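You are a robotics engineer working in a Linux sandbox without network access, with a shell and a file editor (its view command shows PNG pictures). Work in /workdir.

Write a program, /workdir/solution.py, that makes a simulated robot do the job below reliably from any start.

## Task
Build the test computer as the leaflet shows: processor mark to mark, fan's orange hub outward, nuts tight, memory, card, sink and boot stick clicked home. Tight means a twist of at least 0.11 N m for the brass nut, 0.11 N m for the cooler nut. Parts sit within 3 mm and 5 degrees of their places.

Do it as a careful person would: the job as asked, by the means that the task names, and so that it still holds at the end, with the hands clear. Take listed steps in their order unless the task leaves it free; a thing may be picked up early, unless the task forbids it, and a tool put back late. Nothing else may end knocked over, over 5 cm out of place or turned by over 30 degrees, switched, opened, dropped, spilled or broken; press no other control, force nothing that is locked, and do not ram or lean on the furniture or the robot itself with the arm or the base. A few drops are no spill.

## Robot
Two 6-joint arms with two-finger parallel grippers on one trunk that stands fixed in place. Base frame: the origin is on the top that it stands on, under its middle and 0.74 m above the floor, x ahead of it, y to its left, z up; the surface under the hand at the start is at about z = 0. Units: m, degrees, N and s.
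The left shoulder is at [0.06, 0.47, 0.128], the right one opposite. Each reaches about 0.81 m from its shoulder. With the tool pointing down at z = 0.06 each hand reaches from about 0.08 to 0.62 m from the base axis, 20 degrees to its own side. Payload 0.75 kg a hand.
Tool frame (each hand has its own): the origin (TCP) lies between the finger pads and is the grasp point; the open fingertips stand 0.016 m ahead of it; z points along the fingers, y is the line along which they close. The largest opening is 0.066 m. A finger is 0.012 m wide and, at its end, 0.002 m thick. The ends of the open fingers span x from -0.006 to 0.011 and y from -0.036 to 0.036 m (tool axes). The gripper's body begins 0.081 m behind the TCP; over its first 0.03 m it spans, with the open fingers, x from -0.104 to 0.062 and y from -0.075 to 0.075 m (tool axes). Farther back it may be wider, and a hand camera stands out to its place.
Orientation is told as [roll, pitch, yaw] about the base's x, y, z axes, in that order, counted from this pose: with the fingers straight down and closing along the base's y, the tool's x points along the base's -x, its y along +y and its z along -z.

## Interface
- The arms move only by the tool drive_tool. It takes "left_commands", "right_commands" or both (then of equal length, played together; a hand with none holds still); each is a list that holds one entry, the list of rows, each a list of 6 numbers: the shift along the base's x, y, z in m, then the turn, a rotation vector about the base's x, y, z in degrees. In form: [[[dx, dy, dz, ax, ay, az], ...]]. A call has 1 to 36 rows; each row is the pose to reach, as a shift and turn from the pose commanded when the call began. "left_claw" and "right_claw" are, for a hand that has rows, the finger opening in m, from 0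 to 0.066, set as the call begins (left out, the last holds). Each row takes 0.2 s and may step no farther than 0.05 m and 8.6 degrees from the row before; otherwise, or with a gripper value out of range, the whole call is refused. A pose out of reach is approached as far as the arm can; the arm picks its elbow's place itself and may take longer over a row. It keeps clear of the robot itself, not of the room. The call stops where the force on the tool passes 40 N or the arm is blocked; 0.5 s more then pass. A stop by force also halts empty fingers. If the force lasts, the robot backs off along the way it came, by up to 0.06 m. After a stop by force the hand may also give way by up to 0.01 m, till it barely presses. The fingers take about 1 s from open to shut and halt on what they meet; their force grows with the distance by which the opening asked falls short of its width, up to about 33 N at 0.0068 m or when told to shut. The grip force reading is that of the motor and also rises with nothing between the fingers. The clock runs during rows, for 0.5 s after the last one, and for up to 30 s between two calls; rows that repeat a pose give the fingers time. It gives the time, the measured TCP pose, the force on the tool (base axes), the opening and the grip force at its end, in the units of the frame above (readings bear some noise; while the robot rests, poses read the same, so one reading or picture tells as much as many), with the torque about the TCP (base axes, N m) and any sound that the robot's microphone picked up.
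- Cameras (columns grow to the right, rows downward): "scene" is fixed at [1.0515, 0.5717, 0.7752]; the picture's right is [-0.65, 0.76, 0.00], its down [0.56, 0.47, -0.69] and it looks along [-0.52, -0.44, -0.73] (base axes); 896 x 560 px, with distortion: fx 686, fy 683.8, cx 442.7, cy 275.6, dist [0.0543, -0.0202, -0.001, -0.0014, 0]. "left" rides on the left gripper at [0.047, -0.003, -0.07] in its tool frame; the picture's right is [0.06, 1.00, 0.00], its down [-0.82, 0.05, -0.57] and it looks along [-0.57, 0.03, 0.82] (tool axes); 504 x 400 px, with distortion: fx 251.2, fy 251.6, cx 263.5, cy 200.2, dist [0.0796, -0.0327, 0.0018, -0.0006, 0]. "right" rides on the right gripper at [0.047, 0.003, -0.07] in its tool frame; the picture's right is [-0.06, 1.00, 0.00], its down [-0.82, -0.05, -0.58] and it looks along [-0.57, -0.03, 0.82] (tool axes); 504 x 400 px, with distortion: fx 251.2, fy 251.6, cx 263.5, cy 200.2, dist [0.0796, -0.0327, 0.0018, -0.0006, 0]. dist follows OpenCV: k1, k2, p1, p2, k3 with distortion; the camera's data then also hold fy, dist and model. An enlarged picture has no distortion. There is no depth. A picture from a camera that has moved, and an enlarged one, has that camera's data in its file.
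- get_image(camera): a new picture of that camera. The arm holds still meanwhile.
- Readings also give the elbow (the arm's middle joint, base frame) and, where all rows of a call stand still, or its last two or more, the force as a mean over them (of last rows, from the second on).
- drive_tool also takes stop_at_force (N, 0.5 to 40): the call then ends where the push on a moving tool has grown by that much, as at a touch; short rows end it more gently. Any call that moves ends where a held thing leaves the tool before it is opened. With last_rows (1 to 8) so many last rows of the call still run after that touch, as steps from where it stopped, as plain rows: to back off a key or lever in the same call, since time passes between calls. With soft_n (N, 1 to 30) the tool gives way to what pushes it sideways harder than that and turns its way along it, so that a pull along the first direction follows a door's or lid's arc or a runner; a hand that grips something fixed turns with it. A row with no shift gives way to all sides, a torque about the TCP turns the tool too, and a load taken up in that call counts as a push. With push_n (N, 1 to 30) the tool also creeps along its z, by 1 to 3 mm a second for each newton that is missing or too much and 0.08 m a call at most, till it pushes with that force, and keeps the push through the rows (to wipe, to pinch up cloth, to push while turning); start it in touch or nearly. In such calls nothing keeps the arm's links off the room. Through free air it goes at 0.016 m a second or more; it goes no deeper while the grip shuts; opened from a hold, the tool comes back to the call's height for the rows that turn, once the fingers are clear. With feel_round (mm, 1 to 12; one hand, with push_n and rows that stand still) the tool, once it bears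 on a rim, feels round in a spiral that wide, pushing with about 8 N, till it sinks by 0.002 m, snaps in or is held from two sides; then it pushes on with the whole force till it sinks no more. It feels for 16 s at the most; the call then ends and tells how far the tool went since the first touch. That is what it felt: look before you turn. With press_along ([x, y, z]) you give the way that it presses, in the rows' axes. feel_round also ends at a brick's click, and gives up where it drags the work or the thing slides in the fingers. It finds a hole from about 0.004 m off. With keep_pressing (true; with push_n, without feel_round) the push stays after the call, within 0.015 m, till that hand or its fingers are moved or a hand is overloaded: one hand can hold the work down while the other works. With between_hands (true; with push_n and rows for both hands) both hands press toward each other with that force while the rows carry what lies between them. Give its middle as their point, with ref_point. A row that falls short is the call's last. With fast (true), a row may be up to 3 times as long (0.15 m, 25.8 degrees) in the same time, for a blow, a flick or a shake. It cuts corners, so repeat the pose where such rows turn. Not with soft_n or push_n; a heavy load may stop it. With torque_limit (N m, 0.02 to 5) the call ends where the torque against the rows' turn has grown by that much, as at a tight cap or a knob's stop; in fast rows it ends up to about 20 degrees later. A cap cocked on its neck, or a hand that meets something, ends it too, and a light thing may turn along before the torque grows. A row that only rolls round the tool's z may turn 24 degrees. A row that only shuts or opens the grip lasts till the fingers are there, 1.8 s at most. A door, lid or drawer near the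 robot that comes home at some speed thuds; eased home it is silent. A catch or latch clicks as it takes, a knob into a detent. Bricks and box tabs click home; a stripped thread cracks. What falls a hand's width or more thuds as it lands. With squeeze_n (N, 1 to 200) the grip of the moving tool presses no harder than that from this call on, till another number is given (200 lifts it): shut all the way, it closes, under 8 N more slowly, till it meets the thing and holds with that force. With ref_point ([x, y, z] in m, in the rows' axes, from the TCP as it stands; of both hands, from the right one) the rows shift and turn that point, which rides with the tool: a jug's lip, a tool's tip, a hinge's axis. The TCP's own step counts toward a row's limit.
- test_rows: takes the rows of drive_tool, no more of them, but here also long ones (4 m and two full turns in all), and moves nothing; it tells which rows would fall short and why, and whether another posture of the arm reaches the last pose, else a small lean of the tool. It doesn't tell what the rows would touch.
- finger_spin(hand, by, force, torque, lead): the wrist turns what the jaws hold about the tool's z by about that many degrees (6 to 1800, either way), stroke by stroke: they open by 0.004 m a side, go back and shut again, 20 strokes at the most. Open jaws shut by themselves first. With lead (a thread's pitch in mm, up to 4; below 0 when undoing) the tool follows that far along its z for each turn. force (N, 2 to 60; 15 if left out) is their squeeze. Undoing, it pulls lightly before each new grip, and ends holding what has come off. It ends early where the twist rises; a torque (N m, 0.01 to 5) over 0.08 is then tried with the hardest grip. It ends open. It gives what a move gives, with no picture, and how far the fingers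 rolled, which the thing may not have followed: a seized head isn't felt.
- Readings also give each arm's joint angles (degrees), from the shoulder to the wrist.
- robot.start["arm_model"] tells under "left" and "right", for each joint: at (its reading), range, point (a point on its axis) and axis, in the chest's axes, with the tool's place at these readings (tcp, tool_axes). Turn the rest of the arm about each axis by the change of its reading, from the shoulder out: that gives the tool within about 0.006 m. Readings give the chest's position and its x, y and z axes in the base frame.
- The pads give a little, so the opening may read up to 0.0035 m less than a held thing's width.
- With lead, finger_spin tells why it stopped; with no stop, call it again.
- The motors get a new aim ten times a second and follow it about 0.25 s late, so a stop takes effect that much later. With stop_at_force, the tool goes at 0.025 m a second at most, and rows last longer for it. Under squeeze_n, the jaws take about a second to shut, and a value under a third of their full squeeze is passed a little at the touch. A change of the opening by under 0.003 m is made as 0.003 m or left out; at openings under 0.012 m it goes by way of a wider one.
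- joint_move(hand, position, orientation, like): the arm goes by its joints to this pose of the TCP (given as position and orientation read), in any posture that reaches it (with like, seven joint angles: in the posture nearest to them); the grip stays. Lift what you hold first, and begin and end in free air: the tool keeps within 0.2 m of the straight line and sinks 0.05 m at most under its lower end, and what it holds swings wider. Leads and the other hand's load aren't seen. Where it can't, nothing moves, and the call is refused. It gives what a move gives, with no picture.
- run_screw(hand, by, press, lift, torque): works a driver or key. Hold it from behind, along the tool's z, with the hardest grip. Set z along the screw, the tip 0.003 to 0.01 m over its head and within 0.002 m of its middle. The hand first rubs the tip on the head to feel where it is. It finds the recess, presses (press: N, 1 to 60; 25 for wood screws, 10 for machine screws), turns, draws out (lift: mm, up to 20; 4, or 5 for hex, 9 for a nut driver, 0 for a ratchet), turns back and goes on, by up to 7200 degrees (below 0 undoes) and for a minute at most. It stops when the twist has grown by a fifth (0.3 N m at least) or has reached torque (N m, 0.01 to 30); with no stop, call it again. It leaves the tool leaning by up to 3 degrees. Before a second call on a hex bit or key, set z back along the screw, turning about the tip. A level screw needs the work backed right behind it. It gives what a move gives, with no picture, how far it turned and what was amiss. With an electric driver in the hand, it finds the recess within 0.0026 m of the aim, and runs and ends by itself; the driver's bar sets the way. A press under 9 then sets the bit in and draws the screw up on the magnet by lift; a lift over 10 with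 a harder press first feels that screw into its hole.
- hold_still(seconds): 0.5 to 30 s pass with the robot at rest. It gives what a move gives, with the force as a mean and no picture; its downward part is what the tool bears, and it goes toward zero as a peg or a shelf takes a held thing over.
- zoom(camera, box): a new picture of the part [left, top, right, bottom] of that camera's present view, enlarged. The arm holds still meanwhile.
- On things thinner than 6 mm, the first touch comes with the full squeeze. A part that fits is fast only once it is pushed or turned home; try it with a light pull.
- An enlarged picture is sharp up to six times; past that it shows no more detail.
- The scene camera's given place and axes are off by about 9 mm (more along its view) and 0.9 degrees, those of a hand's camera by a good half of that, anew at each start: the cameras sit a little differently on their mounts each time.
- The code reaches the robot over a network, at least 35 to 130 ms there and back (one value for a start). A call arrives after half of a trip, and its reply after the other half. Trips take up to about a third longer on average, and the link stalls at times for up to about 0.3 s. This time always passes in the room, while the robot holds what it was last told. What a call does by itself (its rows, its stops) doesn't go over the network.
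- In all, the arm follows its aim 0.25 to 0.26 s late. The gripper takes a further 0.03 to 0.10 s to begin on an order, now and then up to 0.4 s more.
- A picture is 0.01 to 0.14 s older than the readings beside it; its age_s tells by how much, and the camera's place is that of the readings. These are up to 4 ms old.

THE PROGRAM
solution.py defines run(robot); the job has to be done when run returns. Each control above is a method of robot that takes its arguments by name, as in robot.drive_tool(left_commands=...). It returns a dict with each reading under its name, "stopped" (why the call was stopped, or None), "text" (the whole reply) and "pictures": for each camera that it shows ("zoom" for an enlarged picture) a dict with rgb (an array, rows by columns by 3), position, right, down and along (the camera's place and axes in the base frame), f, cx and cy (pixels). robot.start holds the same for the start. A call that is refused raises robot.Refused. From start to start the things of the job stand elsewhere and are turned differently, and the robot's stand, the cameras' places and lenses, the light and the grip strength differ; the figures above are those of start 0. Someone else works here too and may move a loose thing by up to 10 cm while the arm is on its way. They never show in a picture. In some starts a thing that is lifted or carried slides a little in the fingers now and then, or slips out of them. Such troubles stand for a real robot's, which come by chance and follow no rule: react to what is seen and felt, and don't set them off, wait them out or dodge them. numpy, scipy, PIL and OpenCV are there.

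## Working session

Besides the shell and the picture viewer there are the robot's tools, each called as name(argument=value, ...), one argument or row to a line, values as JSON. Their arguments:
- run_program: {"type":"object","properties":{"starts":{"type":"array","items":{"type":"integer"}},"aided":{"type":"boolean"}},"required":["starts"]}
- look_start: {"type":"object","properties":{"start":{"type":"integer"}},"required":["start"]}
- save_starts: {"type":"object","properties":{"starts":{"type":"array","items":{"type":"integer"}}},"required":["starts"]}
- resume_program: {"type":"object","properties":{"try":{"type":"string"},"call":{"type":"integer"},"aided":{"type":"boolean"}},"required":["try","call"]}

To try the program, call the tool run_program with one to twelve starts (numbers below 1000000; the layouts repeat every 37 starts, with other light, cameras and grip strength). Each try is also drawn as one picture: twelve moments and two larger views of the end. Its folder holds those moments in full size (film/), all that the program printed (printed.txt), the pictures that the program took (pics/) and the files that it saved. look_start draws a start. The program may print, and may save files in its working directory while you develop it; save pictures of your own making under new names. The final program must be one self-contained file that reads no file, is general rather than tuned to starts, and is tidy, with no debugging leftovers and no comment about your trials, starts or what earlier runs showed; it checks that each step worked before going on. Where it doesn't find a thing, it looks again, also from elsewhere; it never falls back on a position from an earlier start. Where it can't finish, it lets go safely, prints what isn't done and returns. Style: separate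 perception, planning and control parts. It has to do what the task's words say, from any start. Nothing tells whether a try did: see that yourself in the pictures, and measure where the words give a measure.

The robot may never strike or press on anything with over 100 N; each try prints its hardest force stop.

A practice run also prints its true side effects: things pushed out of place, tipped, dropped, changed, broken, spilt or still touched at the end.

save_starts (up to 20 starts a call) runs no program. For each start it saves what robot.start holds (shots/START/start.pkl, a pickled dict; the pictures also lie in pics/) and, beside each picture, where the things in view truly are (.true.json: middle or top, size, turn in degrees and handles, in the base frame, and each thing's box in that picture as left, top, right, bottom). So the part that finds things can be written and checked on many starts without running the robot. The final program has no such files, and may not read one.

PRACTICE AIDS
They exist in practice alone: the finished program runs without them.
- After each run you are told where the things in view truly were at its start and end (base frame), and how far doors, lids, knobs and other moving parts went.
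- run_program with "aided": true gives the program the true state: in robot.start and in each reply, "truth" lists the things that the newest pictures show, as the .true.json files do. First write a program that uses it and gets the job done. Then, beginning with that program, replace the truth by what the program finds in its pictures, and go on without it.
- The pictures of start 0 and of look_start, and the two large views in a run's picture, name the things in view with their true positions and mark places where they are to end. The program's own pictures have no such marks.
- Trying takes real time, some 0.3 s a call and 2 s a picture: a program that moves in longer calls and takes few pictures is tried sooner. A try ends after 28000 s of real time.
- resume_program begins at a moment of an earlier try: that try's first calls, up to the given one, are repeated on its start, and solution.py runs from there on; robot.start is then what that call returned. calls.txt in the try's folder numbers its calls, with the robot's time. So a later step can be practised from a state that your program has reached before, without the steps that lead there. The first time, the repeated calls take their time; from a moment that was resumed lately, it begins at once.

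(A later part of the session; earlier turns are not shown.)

```bash
cd /workdir && cat src/a_geometry.py src/b_models.py src/b_parts.py
```

```text
from copy import copy
from dataclasses import dataclass, field
from functools import cache, cached_property
from itertools import product

import cv2
import numpy as np
from scipy.spatial import ConvexHull
from scipy.spatial.transform import Rotation

# ======================================================================================
# Geometry
# ======================================================================================

MM = 0.001
DEG = np.pi / 180
X, Y, Z = np.eye(3)
DOWN = np.diag([-1.0, 1.0, -1.0])


def rot(vector):
    return cv2.Rodrigues(np.asarray(vector, float))[0]


def rotvec(matrix):
    return Rotation.from_matrix(matrix[:3, :3]).as_rotvec()


def pose(rotation=None, position=(0, 0, 0)):
    result = np.eye(4)
    if rotation is not None:
        result[:3, :3] = rotation
    result[:3, 3] = position
    return result


def at(x=0.0, y=0.0, z=0.0, yaw=0.0):
    """A pose given in millimetres and degrees."""
    return pose(rot(Z * yaw * DEG), np.array([x, y, z]) * MM)


def shift(vector):
    return pose(None, vector)


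def turn_about(vector, centre):
    rotation = rot(vector)
    return pose(rotation, centre - rotation @ centre)


def inverse(matrix):
    return pose(matrix[:3, :3].T, -matrix[:3, :3].T @ matrix[:3, 3])


def carry(matrix, points):
    return np.asarray(points) @ matrix[:3, :3].T + matrix[:3, 3]


def unit(vectors):
    return vectors / (np.linalg.norm(vectors, axis=-1, keepdims=True) + 1e-12)


def yaw_of(matrix):
    return np.arctan2(matrix[1, 0], matrix[0, 0])


def wrap(angle):
    return (angle + np.pi) % (2 * np.pi) - np.pi


def difference(start, end):
    """Shift and rotation vector that lead from one pose to another."""
    return end[:3, 3] - start[:3, 3], rotvec(end[:3, :3] @ start[:3, :3].T)


def between(start, end, share):
    move, turn = difference(start, end)
    return pose(rot(turn * share) @ start[:3, :3], start[:3, 3] + move * share)


def ranges(counts):
    """For counts [2, 3]: the owners [0, 0, 1, 1, 1] and the ranks [0, 1, 0, 1, 2]."""
    owner = np.repeat(np.arange(len(counts)), counts)
    return owner, np.arange(len(owner)) - (np.cumsum(counts) - counts)[owner]


@dataclass
class Solid:
    """A convex piece of a thing: its corners in millimetres and its colour."""
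    corners: np.ndarray
    colour: tuple
    exact: bool = True


def box(xs, ys, zs, colour, exact=True):
    return Solid(np.array([[x, y, z] for x in xs for y in ys for z in zs], float), colour, exact)


def bevelled(xs, ys, zs, colour, bevel):
    corners = box(xs, ys, zs, colour).corners
    inward = -np.sign(corners - corners.mean(axis=0)) * bevel
    return Solid(np.concatenate([corners + inward * (1 - axis) for axis in (X, Y, Z)]), colour)


def rod(centre, radius, span, colour, axis=2, sides=20, exact=True):
    """A cylinder along one axis; centre holds the two other coordinates in cyclic order."""
    angles = (np.arange(sides) + 0.5) * 2 * np.pi / sides
    corners = np.array([[centre[0] + radius * np.cos(a), centre[1] + radius * np.sin(a), end]
                        for end in span for a in angles])
    return Solid(np.roll(corners, axis + 1, axis=1), colour, exact)


def walls(xs, ys, zs, thickness, colour):
    """Four walls inside the given outline."""
    (x0, x1), (y0, y1), t = xs, ys, thickness
    return [box((x0, x0 + t), ys, zs, colour), box((x1 - t, x1), ys, zs, colour),
            box(xs, (y0, y0 + t), zs, colour), box(xs, (y1 - t, y1), zs, colour)]


def about(middle, half):
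    return middle - half, middle + half


class Shape:
    """A rigid thing as a union of convex solids, with their planes and edges in metres."""

    def __init__(self, solids):
        planes, counts, ends, normals, owners, bounds = [], [], [], [], [], []
        for index, solid in enumerate(solids):
            corners = solid.corners * MM
            hull = ConvexHull(corners)
            alike = np.abs(hull.equations[:, None] - hull.equations[None]).max(axis=2) < 1e-6
            face = alike.argmax(axis=1)
            planes.append(hull.equations[np.unique(face)])
            counts.append(len(planes[-1]))
            bounds.append(box(*zip(corners.min(axis=0), corners.max(axis=0)), None).corners)
            if not solid.exact:
                continue
            facet, corner = np.nonzero(face[:, None] < face[hull.neighbors])
            pairs = hull.simplices[facet[:, None], (corner[:, None] + [1, 2]) % 3]
            ends.append(corners[pairs])
            normals.append(hull.equations[np.c_[facet, hull.neighbors[facet, corner]], :3])
            owners.append(np.full(len(pairs), index))
        self.solids = solids
        self.planes = np.concatenate(planes)
        self.plane_count = np.array(counts)
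        self.first_plane = np.cumsum(counts) - self.plane_count
        self.bounds = np.array(bounds)
        self.colours = np.array([solid.colour for solid in solids], float)
        self.edge_ends = np.concatenate(ends) if ends else np.zeros((0, 2, 3))
        self.edge_normals = np.concatenate(normals) if ends else np.zeros((0, 2, 3))
        self.edge_owner = np.concatenate(owners) if ends else np.zeros(0, int)
        self.low = self.bounds.min(axis=(0, 1))
        self.high = self.bounds.max(axis=(0, 1))
        self.corners = box(*zip(self.low, self.high), None).corners

    @cached_property
    def skin(self):
        """Points all over the surface, closer together on small solids."""
        points = []
        for solid in self.solids:
            spacing = np.clip(np.ptp(solid.corners, axis=0).max() / 14, 3, 12)
            found = []
            for triangle in solid.corners[ConvexHull(solid.corners).simplices]:
                count = int(np.ptp(triangle, axis=0).max() / spacing * 1.5) + 1
                shares = np.array([(a, b, count - a - b) for a in range(count + 1) for b in range(count + 1 - a)])
                found.append(shares / count @ triangle)
            found = np.concatenate(found)
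            points += [solid.corners, found[np.unique(np.round(found / spacing), axis=0, return_index=True)[1]]]
        return np.concatenate(points) * MM


def gap(points, bodies, reach):
    """About the least distance from points to bodies, a list of (shape, pose): at most reach, negative inside."""
    low, high = points.min(axis=0), points.max(axis=0)
    for shape, place in bodies:
        corners = carry(place, shape.corners)
        if (corners.min(axis=0) > high + reach).any() or (corners.max(axis=0) < low - reach).any():
            continue
        margin = max(reach, 0)
        local = (points - place[:3, 3]) @ place[:3, :3]
        local = local[((local > shape.low - margin) & (local < shape.high + margin)).all(axis=1)]
        if not len(local):
            continue
        close = (shape.bounds[:, 0] < local.max(axis=0) + margin) & (shape.bounds[:, -1] > local.min(axis=0) - margin)
        close = close.all(axis=1)
        if close.any():
            planes, counts = shape.planes[np.repeat(close, shape.plane_count)], shape.plane_count[close]
            outside = planes[:, :3] @ local.T + planes[:, 3:]
            reach = min(reach, np.maximum.reduceat(outside, np.cumsum(counts) - counts).min())
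    return reach


def skin(bodies, step=1):
    return np.concatenate([carry(place, shape.skin[::step]) for shape, place in bodies])
# ======================================================================================
# Models of the kit and of the hand (millimetres; x ahead, y left, z up as they stand in the trays)
# ======================================================================================

BLUE, DARK_BLUE, TEAL, GREEN = (50, 125, 190), (65, 100, 160), (40, 150, 150), (60, 125, 85)
WHITE, PALE, STEEL, ALLOY = (225, 225, 225), (205, 205, 203), (185, 185, 185), (170, 172, 177)
GREY, SLATE, BLACK, HOLE = (150, 150, 152), (105, 105, 108), (50, 50, 52), (14, 14, 14)
RED, YELLOW, BRASS, COPPER = (190, 45, 55), (220, 200, 75), (190, 155, 65), (180, 110, 55)
CREAM, BROWN, ORANGE, MAT = (210, 203, 182), (80, 50, 42), (200, 108, 55), (145, 178, 158)


def patch(points, z, colour, exact=True):
    """A flat mark on a level surface."""
    return Solid(np.array([[x, y, level] for x, y in points for level in (z - 0.05, z + 0.03)], float), colour, exact)


def spot(x, y, radius, z, colour, stretch=1.0):
    angles = np.arange(16) * np.pi / 8
    return patch(np.c_[x + stretch * radius * np.cos(angles), y + radius * np.sin(angles)], z, colour)


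def stud(x, y, foot, top):
    rings = [rod((x, y), radius, span, STEEL, sides=12).corners
             for radius, span in ((1.9, (foot, top - 1.7)), (1.0, (top - 1, top - 0.3)))]
    return Solid(np.concatenate(rings), STEEL)


def pocket(centre, half, span, wall, chamfer, colour, floor=HOLE):
    """An open box whose mouth is chamfered."""
    (x, y), (half_x, half_y), (foot, top) = centre, half, span
    profile = [(0, foot), (0, top), (wall - chamfer, top), (wall, top - 1.3 * chamfer), (wall, foot)]
    solids = [box(about(x, half_x - wall / 2), about(y, half_y - wall / 2), (foot, foot + 0.3), floor, False)]
    for side in (1, -1):
        for corners in ([[x + side * (half_x - d), y + end * half_y, z] for d, z in profile for end in (1, -1)],
                        [[x + end * half_x, y + side * (half_y - d), z] for d, z in profile for end in (1, -1)]):
            solids.append(Solid(np.array(corners), colour))
    return solids


def brackets(centre, half, legs, wall, top, colour):
    """Four corner pieces round a rectangle."""
    (x, y), (half_x, half_y) = centre, half
    return [box((x + a * half_x, x + a * (half_x - along_x)), (y + b * half_y, y + b * (half_y - along_y)),
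                (0, top), colour)
            for a in (1, -1) for b in (1, -1) for along_x, along_y in ((wall, legs[1]), (legs[0], wall))]


TRAY_X, TRAY_Y, TRAY_FLOOR, TRAY_RIM = (-147.6, 175.3), (195.1, 445.1), 4.0, 11.0
BOARD_STUDS = ((-80, -142), (82, 58))
POST = (-66, 89)
BAYS = ((55, 115), (55, 145))
COOLER_STUDS = ((20, 52), (20, -52))
MEMORY_SLOTS = tuple((21, -104.2 + 9 * index) for index in range(4))


def trays():
    solids = [box((-420, 225), (-590, 590), (-20, 0), MAT, False)]
    for side in (1, -1):
        ys = sorted(side * np.array(TRAY_Y))
        solids += [box(TRAY_X, ys, (0, TRAY_FLOOR), GREY)] + walls(TRAY_X, ys, (TRAY_FLOOR, TRAY_RIM), 2.8, GREY)
    holders = [((-90, 235), (44, 16), 14, 3), ((-90, 375), (20.8, 20.8), 9.5, 2.5), ((90, 348), (4.6, 8.5), 14, 2),
               ((10, 300), (38.5, 8.3), 25, 2.8), ((10, 340), (38.5, 8.3), 25, 2.8), ((147, 412), (3.6, 12.1), 11.3, 1.8),
               ((45, 380), (70, 6.7), 18, 2.8), ((45, 418), (70, 6.7), 18, 2.8)]
    for centre, half, top, wall in holders:
        solids += pocket(centre, half, (TRAY_FLOOR, top), wall, 0.9, SLATE, SLATE)
    solids += [box(about(7 + x, 2.2), about(240, 28.2), (TRAY_FLOOR, 12), SLATE) for x in (-11.3, 11.3)]
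    solids += [box(about(83, 11), about(235, 11), (TRAY_FLOOR, 12), SLATE, False),
               box((-117, -109), about(-340, 48), (TRAY_FLOOR, 11), SLATE, False),
               box((-93, -85), about(-337, 70), (TRAY_FLOOR, 16), SLATE, False)]
    return Shape(solids)


def leaflet():
    face = [[x + back, y, z] for x, z in ((-150, 0), (-270, 285)) for y in (-213, 213) for back in (0, -3)]
    return Shape([Solid(np.array(face, float), WHITE, False)])


def frame():
    solids = [bevelled((-105, 105), (-165, 165), (4, 12), ALLOY, 1.5),
              box(about(POST[0], 5.8), about(POST[1], 5.8), (12, 138), ALLOY), stud(*POST, 138, 147)]
    solids += [rod(centre, 4.5, (12, 24), BRASS, sides=6)
               for centre in BOARD_STUDS + ((-80, -22), (-80, 58), (20, -137), (20, -42), (82, -142))]
    solids += [stud(*centre, 24, 33) for centre in BOARD_STUDS]
    for centre in BAYS:
        solids += pocket(centre, (39, 8.9), (12, 47), 3.5, 1.7, (68, 66, 65), (68, 66, 65))
    return Shape(solids)


def board():
    solids = [box((-95.4, 95.8), (-114.8, 114.8), (-1.6, 0), DARK_BLUE), box((-92, 94), (-90, 90), (-0.1, 0.01), BLUE),
              spot(-80, -100, 2.4, 0, HOLE), spot(82, 100, 2.4, 0, HOLE),
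              patch([(43.8, -40.2), (60.2, -40.2), (60.2, -23.9)], 0, YELLOW),
              box((-58, -48), (-64.2, -30.2), (0, 8.3), WHITE), box((-34.5, 45), (90, 113.6), (0, 31), (160, 160, 160)),
              box(about(20, 19), about(0, 19), (0, 2.7), (80, 80, 82)), box(about(20, 16), about(0, 16), (0, 2.75), BRASS),
              box(about(79, 10), about(45, 15), (0, 1.15), (90, 90, 92))]
    solids += [spot(x, y, 2.85, 0.02, BLACK, 1.4) for x, y in ((-81.3, -82.9), (-81.3, 82.9), (84.2, 82.9))]
    solids += [box(about(-28, 4), about(11 * index, 4), (0, 4.4), (70, 70, 72)) for index in range(-3, 4)]
    solids += [rod((12 + 11 * index, 82), 3.2, (0, 7.8), STEEL, sides=12) for index in range(-3, 4)]
    solids += brackets((20, 0), (22.25, 22.25), (11.3, 11.3), 3, 4.7, BLACK)
    solids += brackets((79, 45), (14.4, 20.4), (6.5, 12.5), 2.2, 5, WHITE)
    solids += pocket((-80, 20), (3.85, 47.7), (0, 9.3), 2.9, 1.2, WHITE)
    solids += pocket((83, -45.5), (4.3, 8.3), (0, 11.3), 1.8, 0.9, (150, 155, 170), (30, 40, 120))
    solids += pocket((83, -5), (4.1, 12.5), (0, 10.1), 2.2, 0.9, BLACK)
    for centre in COOLER_STUDS:
        solids += [rod(centre, 4.45, (0, 15), BLACK), stud(*centre, 15, 25.3)]
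    for index, centre in enumerate(MEMORY_SLOTS):
        solids += pocket(centre, (69.5, 3.6), (0, 7.2), 2.65, 1.1, BLACK if index % 2 else WHITE)
        solids += [box(about(centre[0] + end, 1.8), about(centre[1], 2.9), (0, 11), WHITE) for end in (-71.2, 71.2)]
    return Shape(solids)


def nut(colour):
    return Shape([rod((0, 0), 7.87, (2.9, 12.9), colour, sides=24), rod((0, 0), 4.5, (0, 2.9), colour, exact=False),
                  spot(0, 0, 2.1, 12.9, tuple(0.35 * np.array(colour)))])


def coin():
    return Shape([rod((0, 10), 10, (-1.6, 1.6), STEEL, axis=0, sides=32)])


def sink():
    fins = [box((-12, 12), about(y, 0.68), (2, 17), BRASS) for y in np.linspace(-17.35, 17.35, 10)]
    return Shape(fins + [box((-12, 12), (-18, 18), (0, 2), BRASS)])


def processor():
    return Shape([box(about(0, 18.8), about(0, 18.8), (0, 1.25), GREEN),
                  box(about(0, 16.45), about(0, 16.45), (1.25, 3.5), GREEN),
                  box(about(0, 16.45), about(0, 16.45), (3.5, 4.65), PALE),
                  patch([(15.9, -15.9), (3, -15.9), (15.9, -3)], 4.65, YELLOW)])


def contact_frame():
    return Shape(walls(about(0, 28), about(0, 28), (0, 6.5), 5.45, RED))


def cooler():
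    solids = [box((-40, 40), (-20, 20), (30, 105.5), (120, 120, 120)), box((-40, 40), (-20, 20), (105.5, 106.1), PALE),
              box(about(0, 17.8), about(0, 17.8), (0, 8), COPPER), box((-20, 20), (-14, 14), (8, 30), COPPER, False),
              box((-9.1, 9.1), (-61, 61), (8, 11), PALE)]
    for side in (1, -1):
        solids += [rod((22.1 * side, y), 3, (106.1, 107.4), COPPER, sides=12) for y in (9, -9)]
        solids += [spot(0, 52 * side, 2.7, 11, BLACK),
                   box((41 * side, 43.5 * side), (-48.5, -20), (24, 72), BLACK),
                   box((33 * side, 43.5 * side), (-48.5, -46), (24, 72), BLACK),
                   box((32 * side, 43.5 * side), (-48.5, -20), (24, 27), BLACK)]
    return Shape(solids)


def fan():
    solids = [box((-40, 40), (8.4 * side, 12.5 * side), (0, 80), CREAM) for side in (1, -1)]
    return Shape(solids + [rod((40, 0), 40, (-8.4, 8.4), CREAM, 1, 24, False),
                           rod((40, 0), 37, (-12.53, 12.53), BROWN, 1, 32),
                           rod((40, 0), 10, (-12.56, 0), ORANGE, 1, 12, False),
                           rod((40, 0), 13, (0, 12.56), CREAM, 1, 12, False)])


def memory():
    return Shape([bevelled((-63.1, 63.1), (-3.3, 3.3), (9, 40), RED, 0.95), box((-66.5, 66.5), (-0.8, 0.8), (0, 31), BLACK),
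                  box((44, 60.2), (-3.5, 3.5), (9, 40.2), WHITE)])


def card():
    solids = [box((0.9, 30), (-80, 90.2), (12.2, 105.1), WHITE), box((-0.8, 0.8), (-80.2, 91.5), (8, 105.3), BLACK),
              box((-0.8, 0.8), (-44.5, 44.5), (0, 8), BRASS, False), box((-2, 29), (96.2, 97.2), (4.9, 112), GREY),
              box((3.1, 24.7), (97.2, 122), (110.4, 112), STEEL), spot(14, 111, 2.9, 112, SLATE)]
    for y in (-37.1, 46.9):
        solids += [rod((y, 58.9), 38.3, (29.9, 30.02), BLACK, 0, 32), rod((y, 58.9), 10, (29.9, 30.05), TEAL, 0, 12, False)]
    return Shape(solids)


def boot_stick():
    return Shape([bevelled((-4.55, 4.55), (-9, 9), (11.5, 45.4), YELLOW, 1.5),
                  box((-2.25, 2.25), (-6, 6), (0, 11.5), STEEL, False)])


def drive():
    labels = [box((-28, 28), about(4.85 * side, 0.03), (38.7, 89), PALE) for side in (1, -1)]
    return Shape([bevelled((-35.1, 35.1), (-4.85, 4.85), (0, 100), TEAL, 0.6)] + labels)


def blade(side):
    """The slim end of a finger in the tool's axes, with the hand shut."""
    corners = [[-1.3, 0, 15.3], [8.4, 0, 15.3], [-1.3, 1.9, 15.3], [8.4, 1.9, 15.3],
               [-14.3, 3.5, -20], [15.4, 3.5, -20], [-14.3, 17.4, -20], [15.4, 17.4, -20]]
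    return Shape([Solid(np.array(corners) * [1, side, 1], BLACK, False)])


def knuckle(side):
    sections = ((-20, (-14.3, 16), (3.5, 17.4)), (-41, (-22, 24), (5.5, 27)), (-54, (-27, 27), (7, 28)),
                (-81, (-22, 22), (7, 30)))
    solids = [box(xs, side * np.array(ys), (z,), None).corners for z, xs, ys in sections]
    return Shape([Solid(np.concatenate(part), BLACK, False) for part in (solids[:2], solids[1:])])


FINGER_EDGES = np.array([[[8.44, 1.83, 15.2], [18.35, 24.06, -35]], [[-27.06, 7.03, -55], [-1.32, -0.11, 15.2]],
                         [[-1.32, -0.11, 15.2], [8.44, -0.11, 15.2]]]) * MM
BLADES = {side: blade(side) for side in (1, -1)}
KNUCKLES = {side: knuckle(side) for side in (1, -1)}
PALM = Shape([box((-21, 21), (-75, 75), (-107, -81), BLACK, False), box((-30, 29), (-26, 26), (-205, -81), BLACK, False),
              box((-106, -58), (-22, 22), (-130, -88), BLACK, False), box((-60, -25), (-12, 12), (-135, -95), BLACK, False)])
LENS = Shape([box((37, 62), (-13, 13), (-92, -68), BLACK, False)])
LINKS = (Shape([box((-25, 25), (-45, 45), (-30, 310), BLACK, False), box((-25, 85), (-45, 45), (270, 325), BLACK, False)]),
         Shape([box((-22, 22), (-32, 32), (-25, 320), BLACK, False)]))
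PAD = np.array([3.3, 0, 11.3]) * MM
WIDEST = 0.066


def opened(width, margin):
    return min(width + 2 * margin, WIDEST)


def hand_bodies(tool, opening):
    """The two blades first, then the bulkier pieces of a hand."""
    fingers = [(shapes[side], tool @ shift(Y * side * opening / 2)) for shapes in (BLADES, KNUCKLES) for side in (1, -1)]
    return fingers + [(PALM, tool), (LENS, tool)]
# ======================================================================================
# The kinds of part: how each may be gripped, how it may lie, and what it takes to seat it
# ======================================================================================


@dataclass
class Pinch:
    """Two opposite faces: their normal, distance, and the spots between them for the pads, best first (mm)."""
    axis: np.ndarray
    width: float
    spots: list
    sweep: float = 180


@dataclass
class Grasps:
    """Tool poses in a part's frame, with the width gripped and a cost for each."""
    tools: np.ndarray
    widths: np.ndarray
    costs: np.ndarray
    checked: dict = field(default_factory=dict)

    def free(self, index, shape):
        """Whether the open hand keeps clear of the part itself."""
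        if index not in self.checked:
            hand = hand_bodies(self.tools[index], opened(self.widths[index], 2.5 * MM))
            self.checked[index] = gap(skin(hand), [(shape, at())], MM) >= MM
        return self.checked[index]


@dataclass(eq=False)
class Kind:
    shape: Shape
    pinches: list
    depth: float = 0.0
    alike: list = field(default_factory=lambda: [at()])
    rests: list = field(default_factory=lambda: [at()])
    push: float = 0.0
    let_go: float = 0.0
    weight: float = 0.1
    stands: bool = False

    @cached_property
    def middle(self):
        return (self.shape.low + self.shape.high) / 2

    @cached_property
    def size(self):
        return np.linalg.norm(self.shape.high - self.shape.low) / 2

    @cached_property
    def grasps(self):
        found = {}
        for pinch in self.pinches:
            inward = -Z if abs(pinch.axis[2]) < 0.5 else X
            angles = [angle for angle in np.arange(-180, 180, 7.5) if abs(angle) <= pinch.sweep]
            for (*spot, cost), angle, side in product(pinch.spots, angles, (1, -1)):
                along, across = rot(pinch.axis * angle * DEG) @ inward, side * pinch.axis
                axes = np.c_[np.cross(across, along), across, along]
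                tool = pose(axes, np.array(spot) * MM - axes @ PAD)
                for turn in self.alike:
                    found.setdefault(fingerprint(turn @ tool), (turn @ tool, pinch.width * MM, cost))
        return Grasps(*map(np.array, zip(*found.values())))


def fingerprint(matrix):
    return np.round(matrix[:3] * [99.7, 99.7, 99.7, 1997]).astype(int).tobytes()


def turns(count, axis=Z, centre=(0, 0, 0)):
    return [turn_about(axis * 2 * np.pi * index / count, np.array(centre) * MM) for index in range(count)]


def heights(x, y, levels, cost=0.0):
    """Spots above one another, each a little worse than the one before."""
    return [(x, y, level, cost + 0.4 * rank) for rank, level in enumerate(levels)]


def nut_kind(colour):
    return Kind(nut(colour), [Pinch(Y, 15.7, heights(0, 0, (8, 9.5)), 60)], depth=7.2, alike=turns(24), stands=True)


def in_row(xs, levels, scale):
    """Spots along a part's length, the worse the farther from its middle."""
    return [spot for x in xs for spot in heights(x, 0, levels, abs(x) / scale)]


BOARD = Kind(board(), [Pinch(Y, 44.5, heights(3.4, 0, (4.8, 5.6, 6.4)), 45),
                       Pinch(X, 44.5, heights(20, 16.6, (4.8, 5.6, 6.4), 1), 45)], depth=9, weight=3)
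BRASS_NUT, COOLER_NUT = nut_kind(BRASS), nut_kind(BLACK)
COIN = Kind(coin(), [Pinch(X, 3.2, heights(0, 0, (15, 17, 19)), 0)], depth=8, alike=turns(24, X, (0, 0, 10)))
SINK = Kind(sink(), [Pinch(X, 24, heights(0, 0, (9, 12)), 60), Pinch(Y, 36, heights(0, 0, (9, 12)), 60)], depth=4,
            alike=turns(2), push=25, stands=True)
PROCESSOR = Kind(processor(), [Pinch(axis, 37.6, heights(0, 0, (2.6, 3.4, 4.2)), 45) for axis in (X, Y)], depth=2,
                 stands=True)
CONTACT_FRAME = Kind(contact_frame(), [Pinch(Y, 56, in_row((0, -18, 18), (5, 5.8, 6.6), 12), 60)], depth=4.7,
                     alike=turns(4), stands=True)
COOLER = Kind(cooler(), [Pinch(Y, 40, in_row((0, -22, 22), (92, 99), 12), 100)], depth=10, weight=3, stands=True)
FAN = Kind(fan(), [Pinch(Y, 25, [(0, 0, 77, 0)] + in_row((-30, 30), (74,), 15), 100)], depth=45, let_go=10, weight=1,
           stands=True)
MEMORY = Kind(memory(), [Pinch(Y, 6.6, in_row((0, -15, 15, -30, 30, -50, 52), (29, 34), 15), 100)], depth=6, push=25,
              weight=0.3)
CARD = Kind(card(), [Pinch(X, 30.8, [(14.6, y, 92, abs(y) / 15) for y in (0, -20, 20, -45, 45)], 100)], depth=8, push=25,
            weight=3)
BOOT_STICK = Kind(boot_stick(), [Pinch(axis, width, heights(0, 0, (36, 41)) + [(0, 0, 22, 1)], 120)
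                                 for axis, width in ((X, 9.1), (Y, 18))], depth=9, push=20)
DRIVE = Kind(drive(), [Pinch(Y, 9.7, in_row((0, -20, 20), (88,), 15), 100)], depth=33, weight=0.6)
```

```bash
cd /workdir && cat src/c_vision.py src/d_kinematics.py
```

```text
# ======================================================================================
# Perception: pictures, drawings of the models, and fitting one to the other
# ======================================================================================

NEAR = 0.012


class View:
    """A picture without distortion and the camera that took it."""

    def __init__(self, picture, camera=None):
        self.f, self.centre = picture["f"], np.array([picture["cx"], picture["cy"]], float)
        self.rgb = np.asarray(picture["rgb"])
        if "dist" in picture:
            lens = np.array([[self.f, 0, self.centre[0]], [0, picture["fy"], self.centre[1]], [0, 0, 1]])
            self.f *= 1.04
            plain = np.array([[self.f, 0, self.centre[0]], [0, self.f, self.centre[1]], [0, 0, 1]])
            maps = cv2.initUndistortRectifyMap(lens, np.array(picture["dist"], float), None, plain,
                                               self.rgb.shape[1::-1], cv2.CV_32FC1)
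            self.rgb = cv2.remap(self.rgb, *maps, cv2.INTER_CUBIC, borderMode=cv2.BORDER_REPLICATE)
        self.size = np.array(self.rgb.shape[1::-1])
        self.camera, self.pose = camera, camera_pose(picture) if camera is None else camera.pose
        self._tones, self._gradients = {}, {}

    def project(self, points):
        local = carry(inverse(self.pose), points)
        depth = local[..., 2]
        return local[..., :2] / np.maximum(depth, 1e-4)[..., None] * self.f + self.centre, depth

    def slopes(self, pixels):
        return (pixels - self.centre) / self.f

    def rays(self, pixels):
        slopes = self.slopes(np.asarray(pixels, float))
        return np.concatenate([slopes, np.ones_like(slopes[..., :1])], axis=-1) @ self.pose[:3, :3].T

    def on_level(self, pixels, height):
        rays = self.rays(pixels)
        return self.pose[:3, 3] + rays * (height - self.pose[2, 3]) / rays[..., 2:]

    def inside(self, pixels, margin=0):
        return ((pixels >= margin) & (pixels <= self.size - 1 - margin)).all(axis=-1)

    def tones(self, blur):
        if blur not in self._tones:
            self._tones[blur] = cv2.GaussianBlur(tone(self.rgb), (0, 0), blur)
        return self._tones[blur]

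    def gradients(self, blur):
        """The steps in tone across and down the picture, on the scale of the blur."""
        if blur not in self._gradients:
            self._gradients[blur] = [cv2.Sobel(self.tones(blur), cv2.CV_32F, *order, scale=2.5 * blur / 8)
                                     for order in ((1, 0), (0, 1))]
        return self._gradients[blur]


def camera_pose(picture):
    left, _, right = np.linalg.svd(np.array([picture["right"], picture["down"], picture["along"]], float).T)
    return pose(left @ right, picture["position"])


def tone(rgb):
    """Colours on a scale on which a change of light is nearly a constant offset."""
    return np.log(np.asarray(rgb, np.float32) + 25)


def sample(image, pixels):
    pixels = pixels.astype(np.float32)
    return cv2.remap(image, pixels[..., 0], pixels[..., 1], cv2.INTER_LINEAR, borderMode=cv2.BORDER_REPLICATE)


@dataclass
class Hits:
    depth: np.ndarray
    body: np.ndarray
    normal: np.ndarray
    colour: np.ndarray

    def shaded(self):
        return self.colour * (0.72 + 0.28 * self.normal[:, 2:])


def cast(view, pixels, bodies):
    """What the rays through these pixels meet first among bodies, a list of (shape, pose)."""
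    count = len(pixels)
    hits = Hits(np.full(count, np.inf), np.full(count, -1), np.zeros((count, 3)), np.zeros((count, 3)))
    rays = view.rays(pixels)
    for index, (shape, place) in enumerate(bodies):
        corners, depth = view.project(carry(place, shape.bounds))
        low, high = corners.min(axis=1), corners.max(axis=1)
        ahead = depth.max(axis=1) > NEAR
        cut = depth.min(axis=1) < 1e-3
        low[cut], high[cut] = -1e6, 1e6
        solids = np.flatnonzero(ahead & (high >= 0).all(axis=1) & (low <= view.size).all(axis=1))
        if not len(solids):
            continue
        low, high = low[solids], high[solids]
        near = np.flatnonzero(((pixels >= low.min(axis=0)) & (pixels <= high.max(axis=0))).all(axis=1))
        u, v = pixels[near, :1], pixels[near, 1:]
        ray, solid = np.nonzero((u >= low[:, 0]) & (u <= high[:, 0]) & (v >= low[:, 1]) & (v <= high[:, 1]))
        if not len(ray):
            continue
        ray, solid = near[ray], solids[solid]
        counts = shape.plane_count[solid]
        pair, rank = ranges(counts)
        plane = shape.first_plane[solid][pair] + rank
        normals = shape.planes[:, :3] @ place[:3, :3].T
        outside = shape.planes[:, :3] @ carry(inverse(place), view.pose[:3, 3]) + shape.planes[:, 3]
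        slope = np.einsum("ij,ij->i", normals[plane], rays[ray[pair]]) + 1e-12
        reach = -outside[plane] / slope
        starts = np.cumsum(counts) - counts
        entering = np.where(slope < 0, reach, -np.inf)
        enter = np.maximum.reduceat(entering, starts)
        leave = np.minimum.reduceat(np.where(slope < 0, np.inf, reach), starts)
        face = np.maximum.reduceat(np.where(entering == enter[pair], plane, 0), starts)
        met = np.flatnonzero((enter < leave) & (enter > NEAR) & (enter < hits.depth[ray]))
        met = met[np.argsort(-enter[met], kind="stable")]
        hits.depth[ray[met]] = enter[met]
        hits.body[ray[met]] = index
        hits.normal[ray[met]] = normals[face[met]]
        hits.colour[ray[met]] = shape.colours[solid[met]]
    return hits


@dataclass
class Outline:
    """Points on the visible edges of some bodies, and the step in colour expected across each."""
    points: np.ndarray
    tangents: np.ndarray
    steps: np.ndarray


def image_normals(view, points, tangents):
    pixels, depth = view.project(points)
    along = unit(view.project(points + 1e-4 * tangents)[0] - pixels)
    return pixels, along[:, ::-1] * [1, -1], depth


def outline(view, bodies, others, spacing, gap=1.5, limit=900):
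    """Edge points of bodies, about spacing pixels apart, that neither they nor others hide."""
    eye = view.pose[:3, 3]
    found = []
    for index, (shape, place) in enumerate(bodies):
        ends = carry(place, shape.edge_ends)
        normals = shape.edge_normals @ place[:3, :3].T
        facing = np.einsum("ijk,ik->ij", normals, eye - ends[:, 0]) > 0
        sharp = (normals[:, 0] * normals[:, 1]).sum(axis=1) < 0.85
        pixels, depth = view.project(ends)
        wanted = np.where(sharp, facing.any(axis=1), facing[:, 0] != facing[:, 1]) & (depth.max(axis=1) > NEAR)
        wanted &= (depth.min(axis=1) < NEAR) | ((pixels.max(axis=1) > 0) & (pixels.min(axis=1) < view.size)).all(axis=1)
        span = ends[:, 1] - ends[:, 0]
        sight = unit(ends.mean(axis=1) - eye)
        length = np.linalg.norm(np.cross(span, sight), axis=1) * view.f / np.maximum(depth.mean(axis=1), 0.06)
        scatter = (np.arange(len(length)) * 0.618) % 1
        counts = np.where(wanted & (length > 0.5), np.floor(length / spacing + scatter), 0).astype(int)
        edge, rank = ranges(counts)
        points = ends[edge, 0] + span[edge] * ((rank + 0.5) / counts[edge])[:, None]
        found.append((points, unit(span[edge]), np.full(len(edge), index)))
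    points, tangents, body = (np.concatenate(column) for column in zip(*found))
    pixels, normals, depth = image_normals(view, points, tangents)
    keep = np.flatnonzero(view.inside(pixels, 4) & (depth > NEAR))
    if len(keep) > 2 * limit:
        keep = keep[np.linspace(0, len(keep) - 1, 2 * limit).astype(int)]
    count = len(keep)
    sides = np.concatenate([pixels[keep] - gap * normals[keep], pixels[keep] + gap * normals[keep]])
    hits = cast(view, sides, bodies + others)
    met = np.isfinite(hits.depth)
    spots = eye + view.rays(sides) * np.where(met, hits.depth, 0)[:, None]
    own = np.tile(points[keep], (2, 1))
    on_face = met & (np.abs(((spots - own) * hits.normal).sum(axis=1)) < 0.15 * MM)
    on_face &= (np.linalg.norm(spots - own, axis=1) < 12 * gap * np.tile(depth[keep], 2) / view.f)
    on_face &= hits.body == np.tile(body[keep], 2)
    hidden = ~on_face & (hits.depth < np.tile(depth[keep], 2) - 0.5 * MM - 4 * gap * np.tile(depth[keep], 2) / view.f)
    first, second = slice(0, count), slice(count, None)
    colours = tone(hits.shaded())
    steps = np.where((met[first] & met[second])[:, None], colours[second] - colours[first], 0)
    flat = ((hits.normal[first] * hits.normal[second]).sum(axis=1) > 0.9) & (np.abs(steps).max(axis=1) < 0.03)
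    flat &= np.abs(((spots[first] - spots[second]) * hits.normal[first]).sum(axis=1)) < 2 * MM
    good = (on_face[first] | on_face[second]) & ~hidden[first] & ~hidden[second] & ~flat
    return Outline(points[keep[good]], tangents[keep[good]], steps[good])


def edge_strength(changes, steps):
    """How well changes of tone (..., points, offsets, 3) suit the steps that the model expects."""
    size = np.linalg.norm(changes, axis=-1)
    expected = np.linalg.norm(steps, axis=-1)[:, None]
    agreement = np.einsum("...ijk,ik->...ij", changes, unit(steps)) / (size + 1e-6)
    certainty = np.clip((expected - 0.35) / 0.7, 0, 1)
    return size * (1 - certainty + certainty * np.clip(0.4 + agreement, 0, 1))


def nearby_edges(view, pixels, normals, steps, reach, blur):
    """Edges along each normal within reach: their offsets and strengths (zero where there is none)."""
    offsets = np.arange(-reach - 2, reach + 3) * max(1.0, blur * 0.75)
    line = pixels[:, None] + offsets[None, :, None] * normals[:, None]
    side = 1.5 * blur * normals[:, None, ::-1] * [1, -1]
    image = view.tones(blur)
    profile = sample(image, line) + sample(image, line + side) + sample(image, line - side)
    strength = edge_strength((profile[:, 2:] - profile[:, :-2]) / 3, steps)
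    before, middle, after = strength[:, :-2], strength[:, 1:-1], strength[:, 2:]
    peak = (middle > before) & (middle >= after)
    fraction = np.where(peak, 0.5 * (before - after) / np.minimum(before - 2 * middle + after, -1e-9), 0)
    return offsets[2:-2] + fraction * (offsets[1] - offsets[0]), np.where(peak, middle, 0)


def motion_rows(view, points, normals, centre):
    """Pixels that each point moves along its normal for a shift and a turn about centre."""
    pixels, depth = view.project(points)
    pull = np.c_[normals, -(normals * view.slopes(pixels)).sum(axis=1)] * (view.f / depth)[:, None]
    pull = pull @ view.pose[:3, :3].T
    return np.c_[pull, np.cross(points - centre, pull)]


def spread(shifts, turns):
    """Covariance of a pose from standard deviations in millimetres and degrees."""
    return np.diag(np.r_[np.broadcast_to(shifts, 3) * MM, np.broadcast_to(turns, 3) * DEG] ** 2) + 1e-14 * np.eye(6)


def motion(step, centre):
    return shift(step[:3]) @ turn_about(step[3:], centre)


def tracer(view, bodies, others):
    """A function that draws the outline of bodies after a change of their pose."""
    return lambda change, spacing, limit: outline(view, [(shape, change @ place) for shape, place in bodies],
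                                                  others, spacing, limit=limit)


def finger_tracer(view, tool, opening):
    """The same for the edges along which the dark fingers stand out in their own camera's picture."""
    shares = np.linspace(0.04, 0.96, 24)[:, None, None]
    ends = np.concatenate([FINGER_EDGES * [1, side, 1] + Y * side * opening / 2 for side in (1, -1)])
    inner = np.repeat([[0.002, side * (opening / 2 + 0.005), -0.005] for side in (1, -1)], len(FINGER_EDGES), axis=0)

    def trace(change, spacing, limit):
        place = change @ tool
        points = carry(place, ends[:, 0] + shares * (ends[:, 1] - ends[:, 0])).reshape(-1, 3)
        tangents = np.tile(unit(ends[:, 1] - ends[:, 0]) @ place[:3, :3].T, (len(shares), 1))
        pixels, normals, depth = image_normals(view, points, tangents)
        inward = ((view.project(carry(place, np.tile(inner, (len(shares), 1))))[0] - pixels) * normals).sum(axis=1)
        seen = view.inside(pixels, 6) & (depth > NEAR)
        return Outline(points[seen], tangents[seen], -np.sign(inward[seen, None]) * np.ones(3))
    return trace


@dataclass
class Fit:
    """A rigid correction about a centre, how sure it is, and how well the pictures bear it out."""
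    step: np.ndarray
    centre: np.ndarray
    information: np.ndarray
    support: float
    count: int
    surprise: float

    @property
    def change(self):
        return motion(self.step, self.centre)


def edge_scores(view, edges, steps, centre, blur):
    """For each trial step: the summed strength of the picture's edges under the moved outline."""
    turns = Rotation.from_rotvec(steps[:, 3:]).as_matrix()
    to_camera = view.pose[:3, :3].T
    origin = (centre + steps[:, :3] - view.pose[:3, 3]) @ to_camera.T
    local = (to_camera @ turns).astype(np.float32) @ (edges.points - centre).T.astype(np.float32)
    local += origin[:, :, None]
    scale = view.f / np.maximum(local[:, 2], NEAR)
    u, v = local[:, 0] * scale + np.float32(view.centre[0]), local[:, 1] * scale + np.float32(view.centre[1])
    normals = image_normals(view, edges.points, edges.tangents)[1].astype(np.float32)
    across, down = (cv2.remap(image, u.astype(np.float32), v.astype(np.float32), cv2.INTER_LINEAR)
                    for image in view.gradients(blur))
    changes = across * normals[:, :1] + down * normals[:, 1:]
    lengthwise = np.abs(across * normals[:, 1:] - down * normals[:, :1]).sum(axis=2).T
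    strength = np.maximum(edge_strength(changes.transpose(1, 0, 2), edges.steps.astype(np.float32)) - 0.3 * lengthwise, 0)
    return (strength / (strength + 0.25)).sum(axis=0)


def search(view, edges, centre, prior, random, tries=1200, keep=30):
    """The likeliest steps within the prior, found by narrowing a cloud of trial steps on ever sharper pictures."""
    if len(edges.points) < 6:
        return np.zeros((1, 6))
    rows = motion_rows(view, edges.points, image_normals(view, edges.points, edges.tangents)[1], centre)
    root = np.linalg.cholesky(prior)
    sizes, axes = np.linalg.eigh((rows @ root).T @ (rows @ root) / len(rows))
    pixels, basis = np.sqrt(np.maximum(sizes, 1e-9)), root @ axes
    if pixels.max() < 1.0:
        return np.zeros((1, 6))
    blur = max(1.0, np.round(np.prod(np.sort(np.maximum(pixels, 1))[-3:]) ** (1 / 3) / 3))
    cloud = random.normal(size=(2 * tries, 6)) * np.where(pixels > blur / 2, 1.15, 0.3)
    cloud[0] = 0
    for _ in range(12):
        scores = edge_scores(view, edges, cloud @ basis.T, centre, blur) / len(rows)
        best = cloud[np.argsort(-(scores - 0.002 * (cloud ** 2).sum(axis=1)))]
        best = distinct(best[:8 * keep], pixels, 0.8 * blur)[:keep]
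        if blur <= 1 and len(cloud) < tries:
            break
        jitter = np.minimum(0.6 * blur / pixels, 0.5)
        blur = max(1.0, np.floor(blur / 1.4))
        parents = best[(random.random(tries // 2) ** 2 * len(best)).astype(int)]
        cloud = np.concatenate([best, parents + random.normal(size=parents.shape) * jitter])
    return distinct(best, pixels, 4)[:3] @ basis.T


def distinct(ranked, scales, distance):
    """The ranked points without those that lie close to a better one."""
    close = np.linalg.norm((ranked[:, None] - ranked[None]) * scales, axis=2) < distance
    kept = []
    for index in range(len(ranked)):
        if not close[index, kept].any():
            kept.append(index)
    return ranked[kept]


def polish(view, trace, centre, prior, step, reaches=(4, 3, 3, 2, 2)):
    """Least squares of the distances between the model's edges and the picture's, under the prior."""
    firmness = np.linalg.inv(prior)
    for stage, reach in enumerate(reaches):
        if stage in (0, 2):
            drawn = motion(step, centre)
            edges = trace(drawn, 3, 450)
            if len(edges.points) < 6:
                return Fit(np.zeros(6), centre, np.zeros((6, 6)), 0.0, 0, 0.0)
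        change = motion(step, centre) @ inverse(drawn)
        points = carry(change, edges.points)
        pixels, normals, _ = image_normals(view, points, edges.tangents @ change[:3, :3].T)
        offsets, strength = nearby_edges(view, pixels, normals, edges.steps, int(reach) + 1, 0.8)
        strength = strength / (strength + 0.12) * (strength > 0.025)
        pick = np.arange(len(points)), (strength * np.exp(-2 * (offsets / reach) ** 2)).argmax(axis=1)
        miss = offsets[pick]
        weight = strength[pick] / (1 + (miss / (0.25 * reach)) ** 2) ** 2 / (0.4 * reach) ** 2
        rows = motion_rows(view, points, normals, centre + step[:3])
        information = rows.T @ (rows * weight[:, None])
        step = step + np.linalg.solve(information + firmness, rows.T @ (weight * miss) - firmness @ step)
    support = (np.minimum(strength[pick] / 0.4, 1) * np.exp(-0.5 * (miss / 0.8) ** 2)).mean()
    return Fit(step, centre, information, support, len(points), np.sqrt(step @ firmness @ step))


def best_fit(fits):
    most = max(found.count for found in fits) + 1
    return max(fits, key=lambda found: found.support * (found.count / most) ** 0.3 - 0.004 * found.surprise ** 2)


def fit(view, trace, centre, prior, effort=1):
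    """The rigid correction that makes a traced outline agree best with the view; more effort for wide priors."""
    random = np.random.default_rng(0)
    edges = trace(at(), 5, 260)
    steps = [step for _ in range(effort) for step in search(view, edges, centre, prior, random)]
    best = best_fit([polish(view, trace, centre, prior, step) for step in steps])
    if effort > 1:
        steps = search(view, trace(best.change, 5, 260), centre + best.step[:3], prior / 9, random)
        best = best_fit([best] + [polish(view, trace, centre, prior, best.step + step) for step in steps])
    return best
# ======================================================================================
# The arms: waist, shoulder, elbow, forearm roll, wrist pitch and wrist roll, seen from the shoulder
# ======================================================================================

SIDES = {"left": 1, "right": -1}
SHOULDER = np.array([0.06, 0.47, 0.128])
UPPER_ARM, FOREARM, WRIST = np.array([0.05955, 0, 0.3]), 0.3, 0.1997
FULL_STRETCH = 0.601
JOINT_LOW, JOINT_HIGH = np.radians([[-170, -98, 10, -170, 14, -170], [170, 66, 170, 170, 122, 170]])
LINK_WEIGHTS = 9.81 * np.array([0.8, 0.79, 0.32, 0.41, 0.7])


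@dataclass
class Posture:
    """The joints' axes and a point on each, and the poses of upper arm, forearm and tool."""
    axes: np.ndarray
    points: np.ndarray
    links: tuple

    @property
    def tool(self):
        return self.links[-1]

    def jacobian(self, centre):
        return np.c_[np.cross(self.axes, centre - self.points), self.axes].T

    def gravity(self):
        """The torque of the links' weight about each joint."""
        elbow, wrist, along = self.points[2], self.points[3], self.axes[5]
        centres = np.array([0.7 * elbow, 0.65 * elbow + 0.35 * wrist, 0.16 * elbow + 0.84 * wrist,
                            wrist + 0.047 * along, wrist + 0.11 * along])
        levers = np.cross(centres[None] - self.points[:, None], -Z)
        return (np.einsum("ijk,ik->ij", levers, self.axes) * LINK_WEIGHTS * np.triu(np.ones((6, 5)), -1)).sum(axis=1)


def posture(joints):
    upper = rot(Z * joints[0]) @ rot(Y * joints[1])
    fore = upper @ rot(Y * joints[2])
    rolled = fore @ rot(Z * joints[3])
    hand = rolled @ rot(Y * joints[4]) @ rot(Z * joints[5])
    elbow = upper @ UPPER_ARM
    wrist = elbow + FOREARM * fore[:, 2]
    return Posture(np.array([Z, upper[:, 1], upper[:, 1], fore[:, 2], rolled[:, 1], hand[:, 2]]),
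                   np.array([np.zeros(3), np.zeros(3), elbow, wrist, wrist, wrist]),
                   (pose(upper), pose(fore, elbow), pose(hand, wrist + WRIST * hand[:, 2])))


def solve(tools):
    """Joint angles for one or many tool poses, as near as the arm gets, and the wrist's distance from the shoulder."""
    wrist = tools[..., :3, 3] - WRIST * tools[..., :3, 2]
    stretch = np.linalg.norm(wrist, axis=-1)
    upper, offset = np.linalg.norm(UPPER_ARM), np.arctan2(UPPER_ARM[0], UPPER_ARM[2])
    bend = np.arccos((np.clip(stretch, 0.05, FULL_STRETCH) ** 2 - upper ** 2 - FOREARM ** 2) / (2 * upper * FOREARM))
    waist = np.arctan2(wrist[..., 1], wrist[..., 0])
    lean = np.arccos(wrist[..., 2] / stretch) - np.arctan2(FOREARM * np.sin(bend), upper + FOREARM * np.cos(bend))
    fore = Rotation.from_euler("ZY", np.c_[waist.ravel(), (lean + bend).ravel()]).inv().as_matrix()
    hand = fore.reshape(waist.shape + (3, 3)) @ tools[..., :3, :3]
    return np.stack([waist, lean - offset, bend + offset, np.arctan2(hand[..., 1, 2], hand[..., 0, 2]),
                     np.arccos(np.clip(hand[..., 2, 2], -1, 1)),
                     np.arctan2(hand[..., 2, 1], -hand[..., 2, 0])], axis=-1), stretch


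def read_tool(reply, name):
    """The tool's pose in the base frame as the robot reads it."""
    turn = Rotation.from_euler("xyz", reply[name + "_orientation"], degrees=True).as_matrix()
    return pose(turn @ DOWN, reply[name + "_position"])


def read_joints(reply, name):
    """The joint angles that agree best with the rounded readings of the joints and of the tool."""
    side = SIDES[name]
    joints = np.radians(np.delete(reply[name + "_joint angles"], 2)) * [-side, 1, 1, -side, 1, -side]
    now = posture(joints)
    move, turn = difference(now.tool, shift(-SHOULDER * [1, side, 1]) @ read_tool(reply, name))
    weights = np.r_[np.full(3, 0.07 * DEG / (0.04 * MM)), np.full(3, 2.0)]
    rows = np.r_[now.jacobian(now.tool[:3, 3]) * weights[:, None], np.eye(6)]
    return joints + np.linalg.lstsq(rows, np.r_[np.r_[move, turn] * weights, np.zeros(6)], rcond=None)[0]
```

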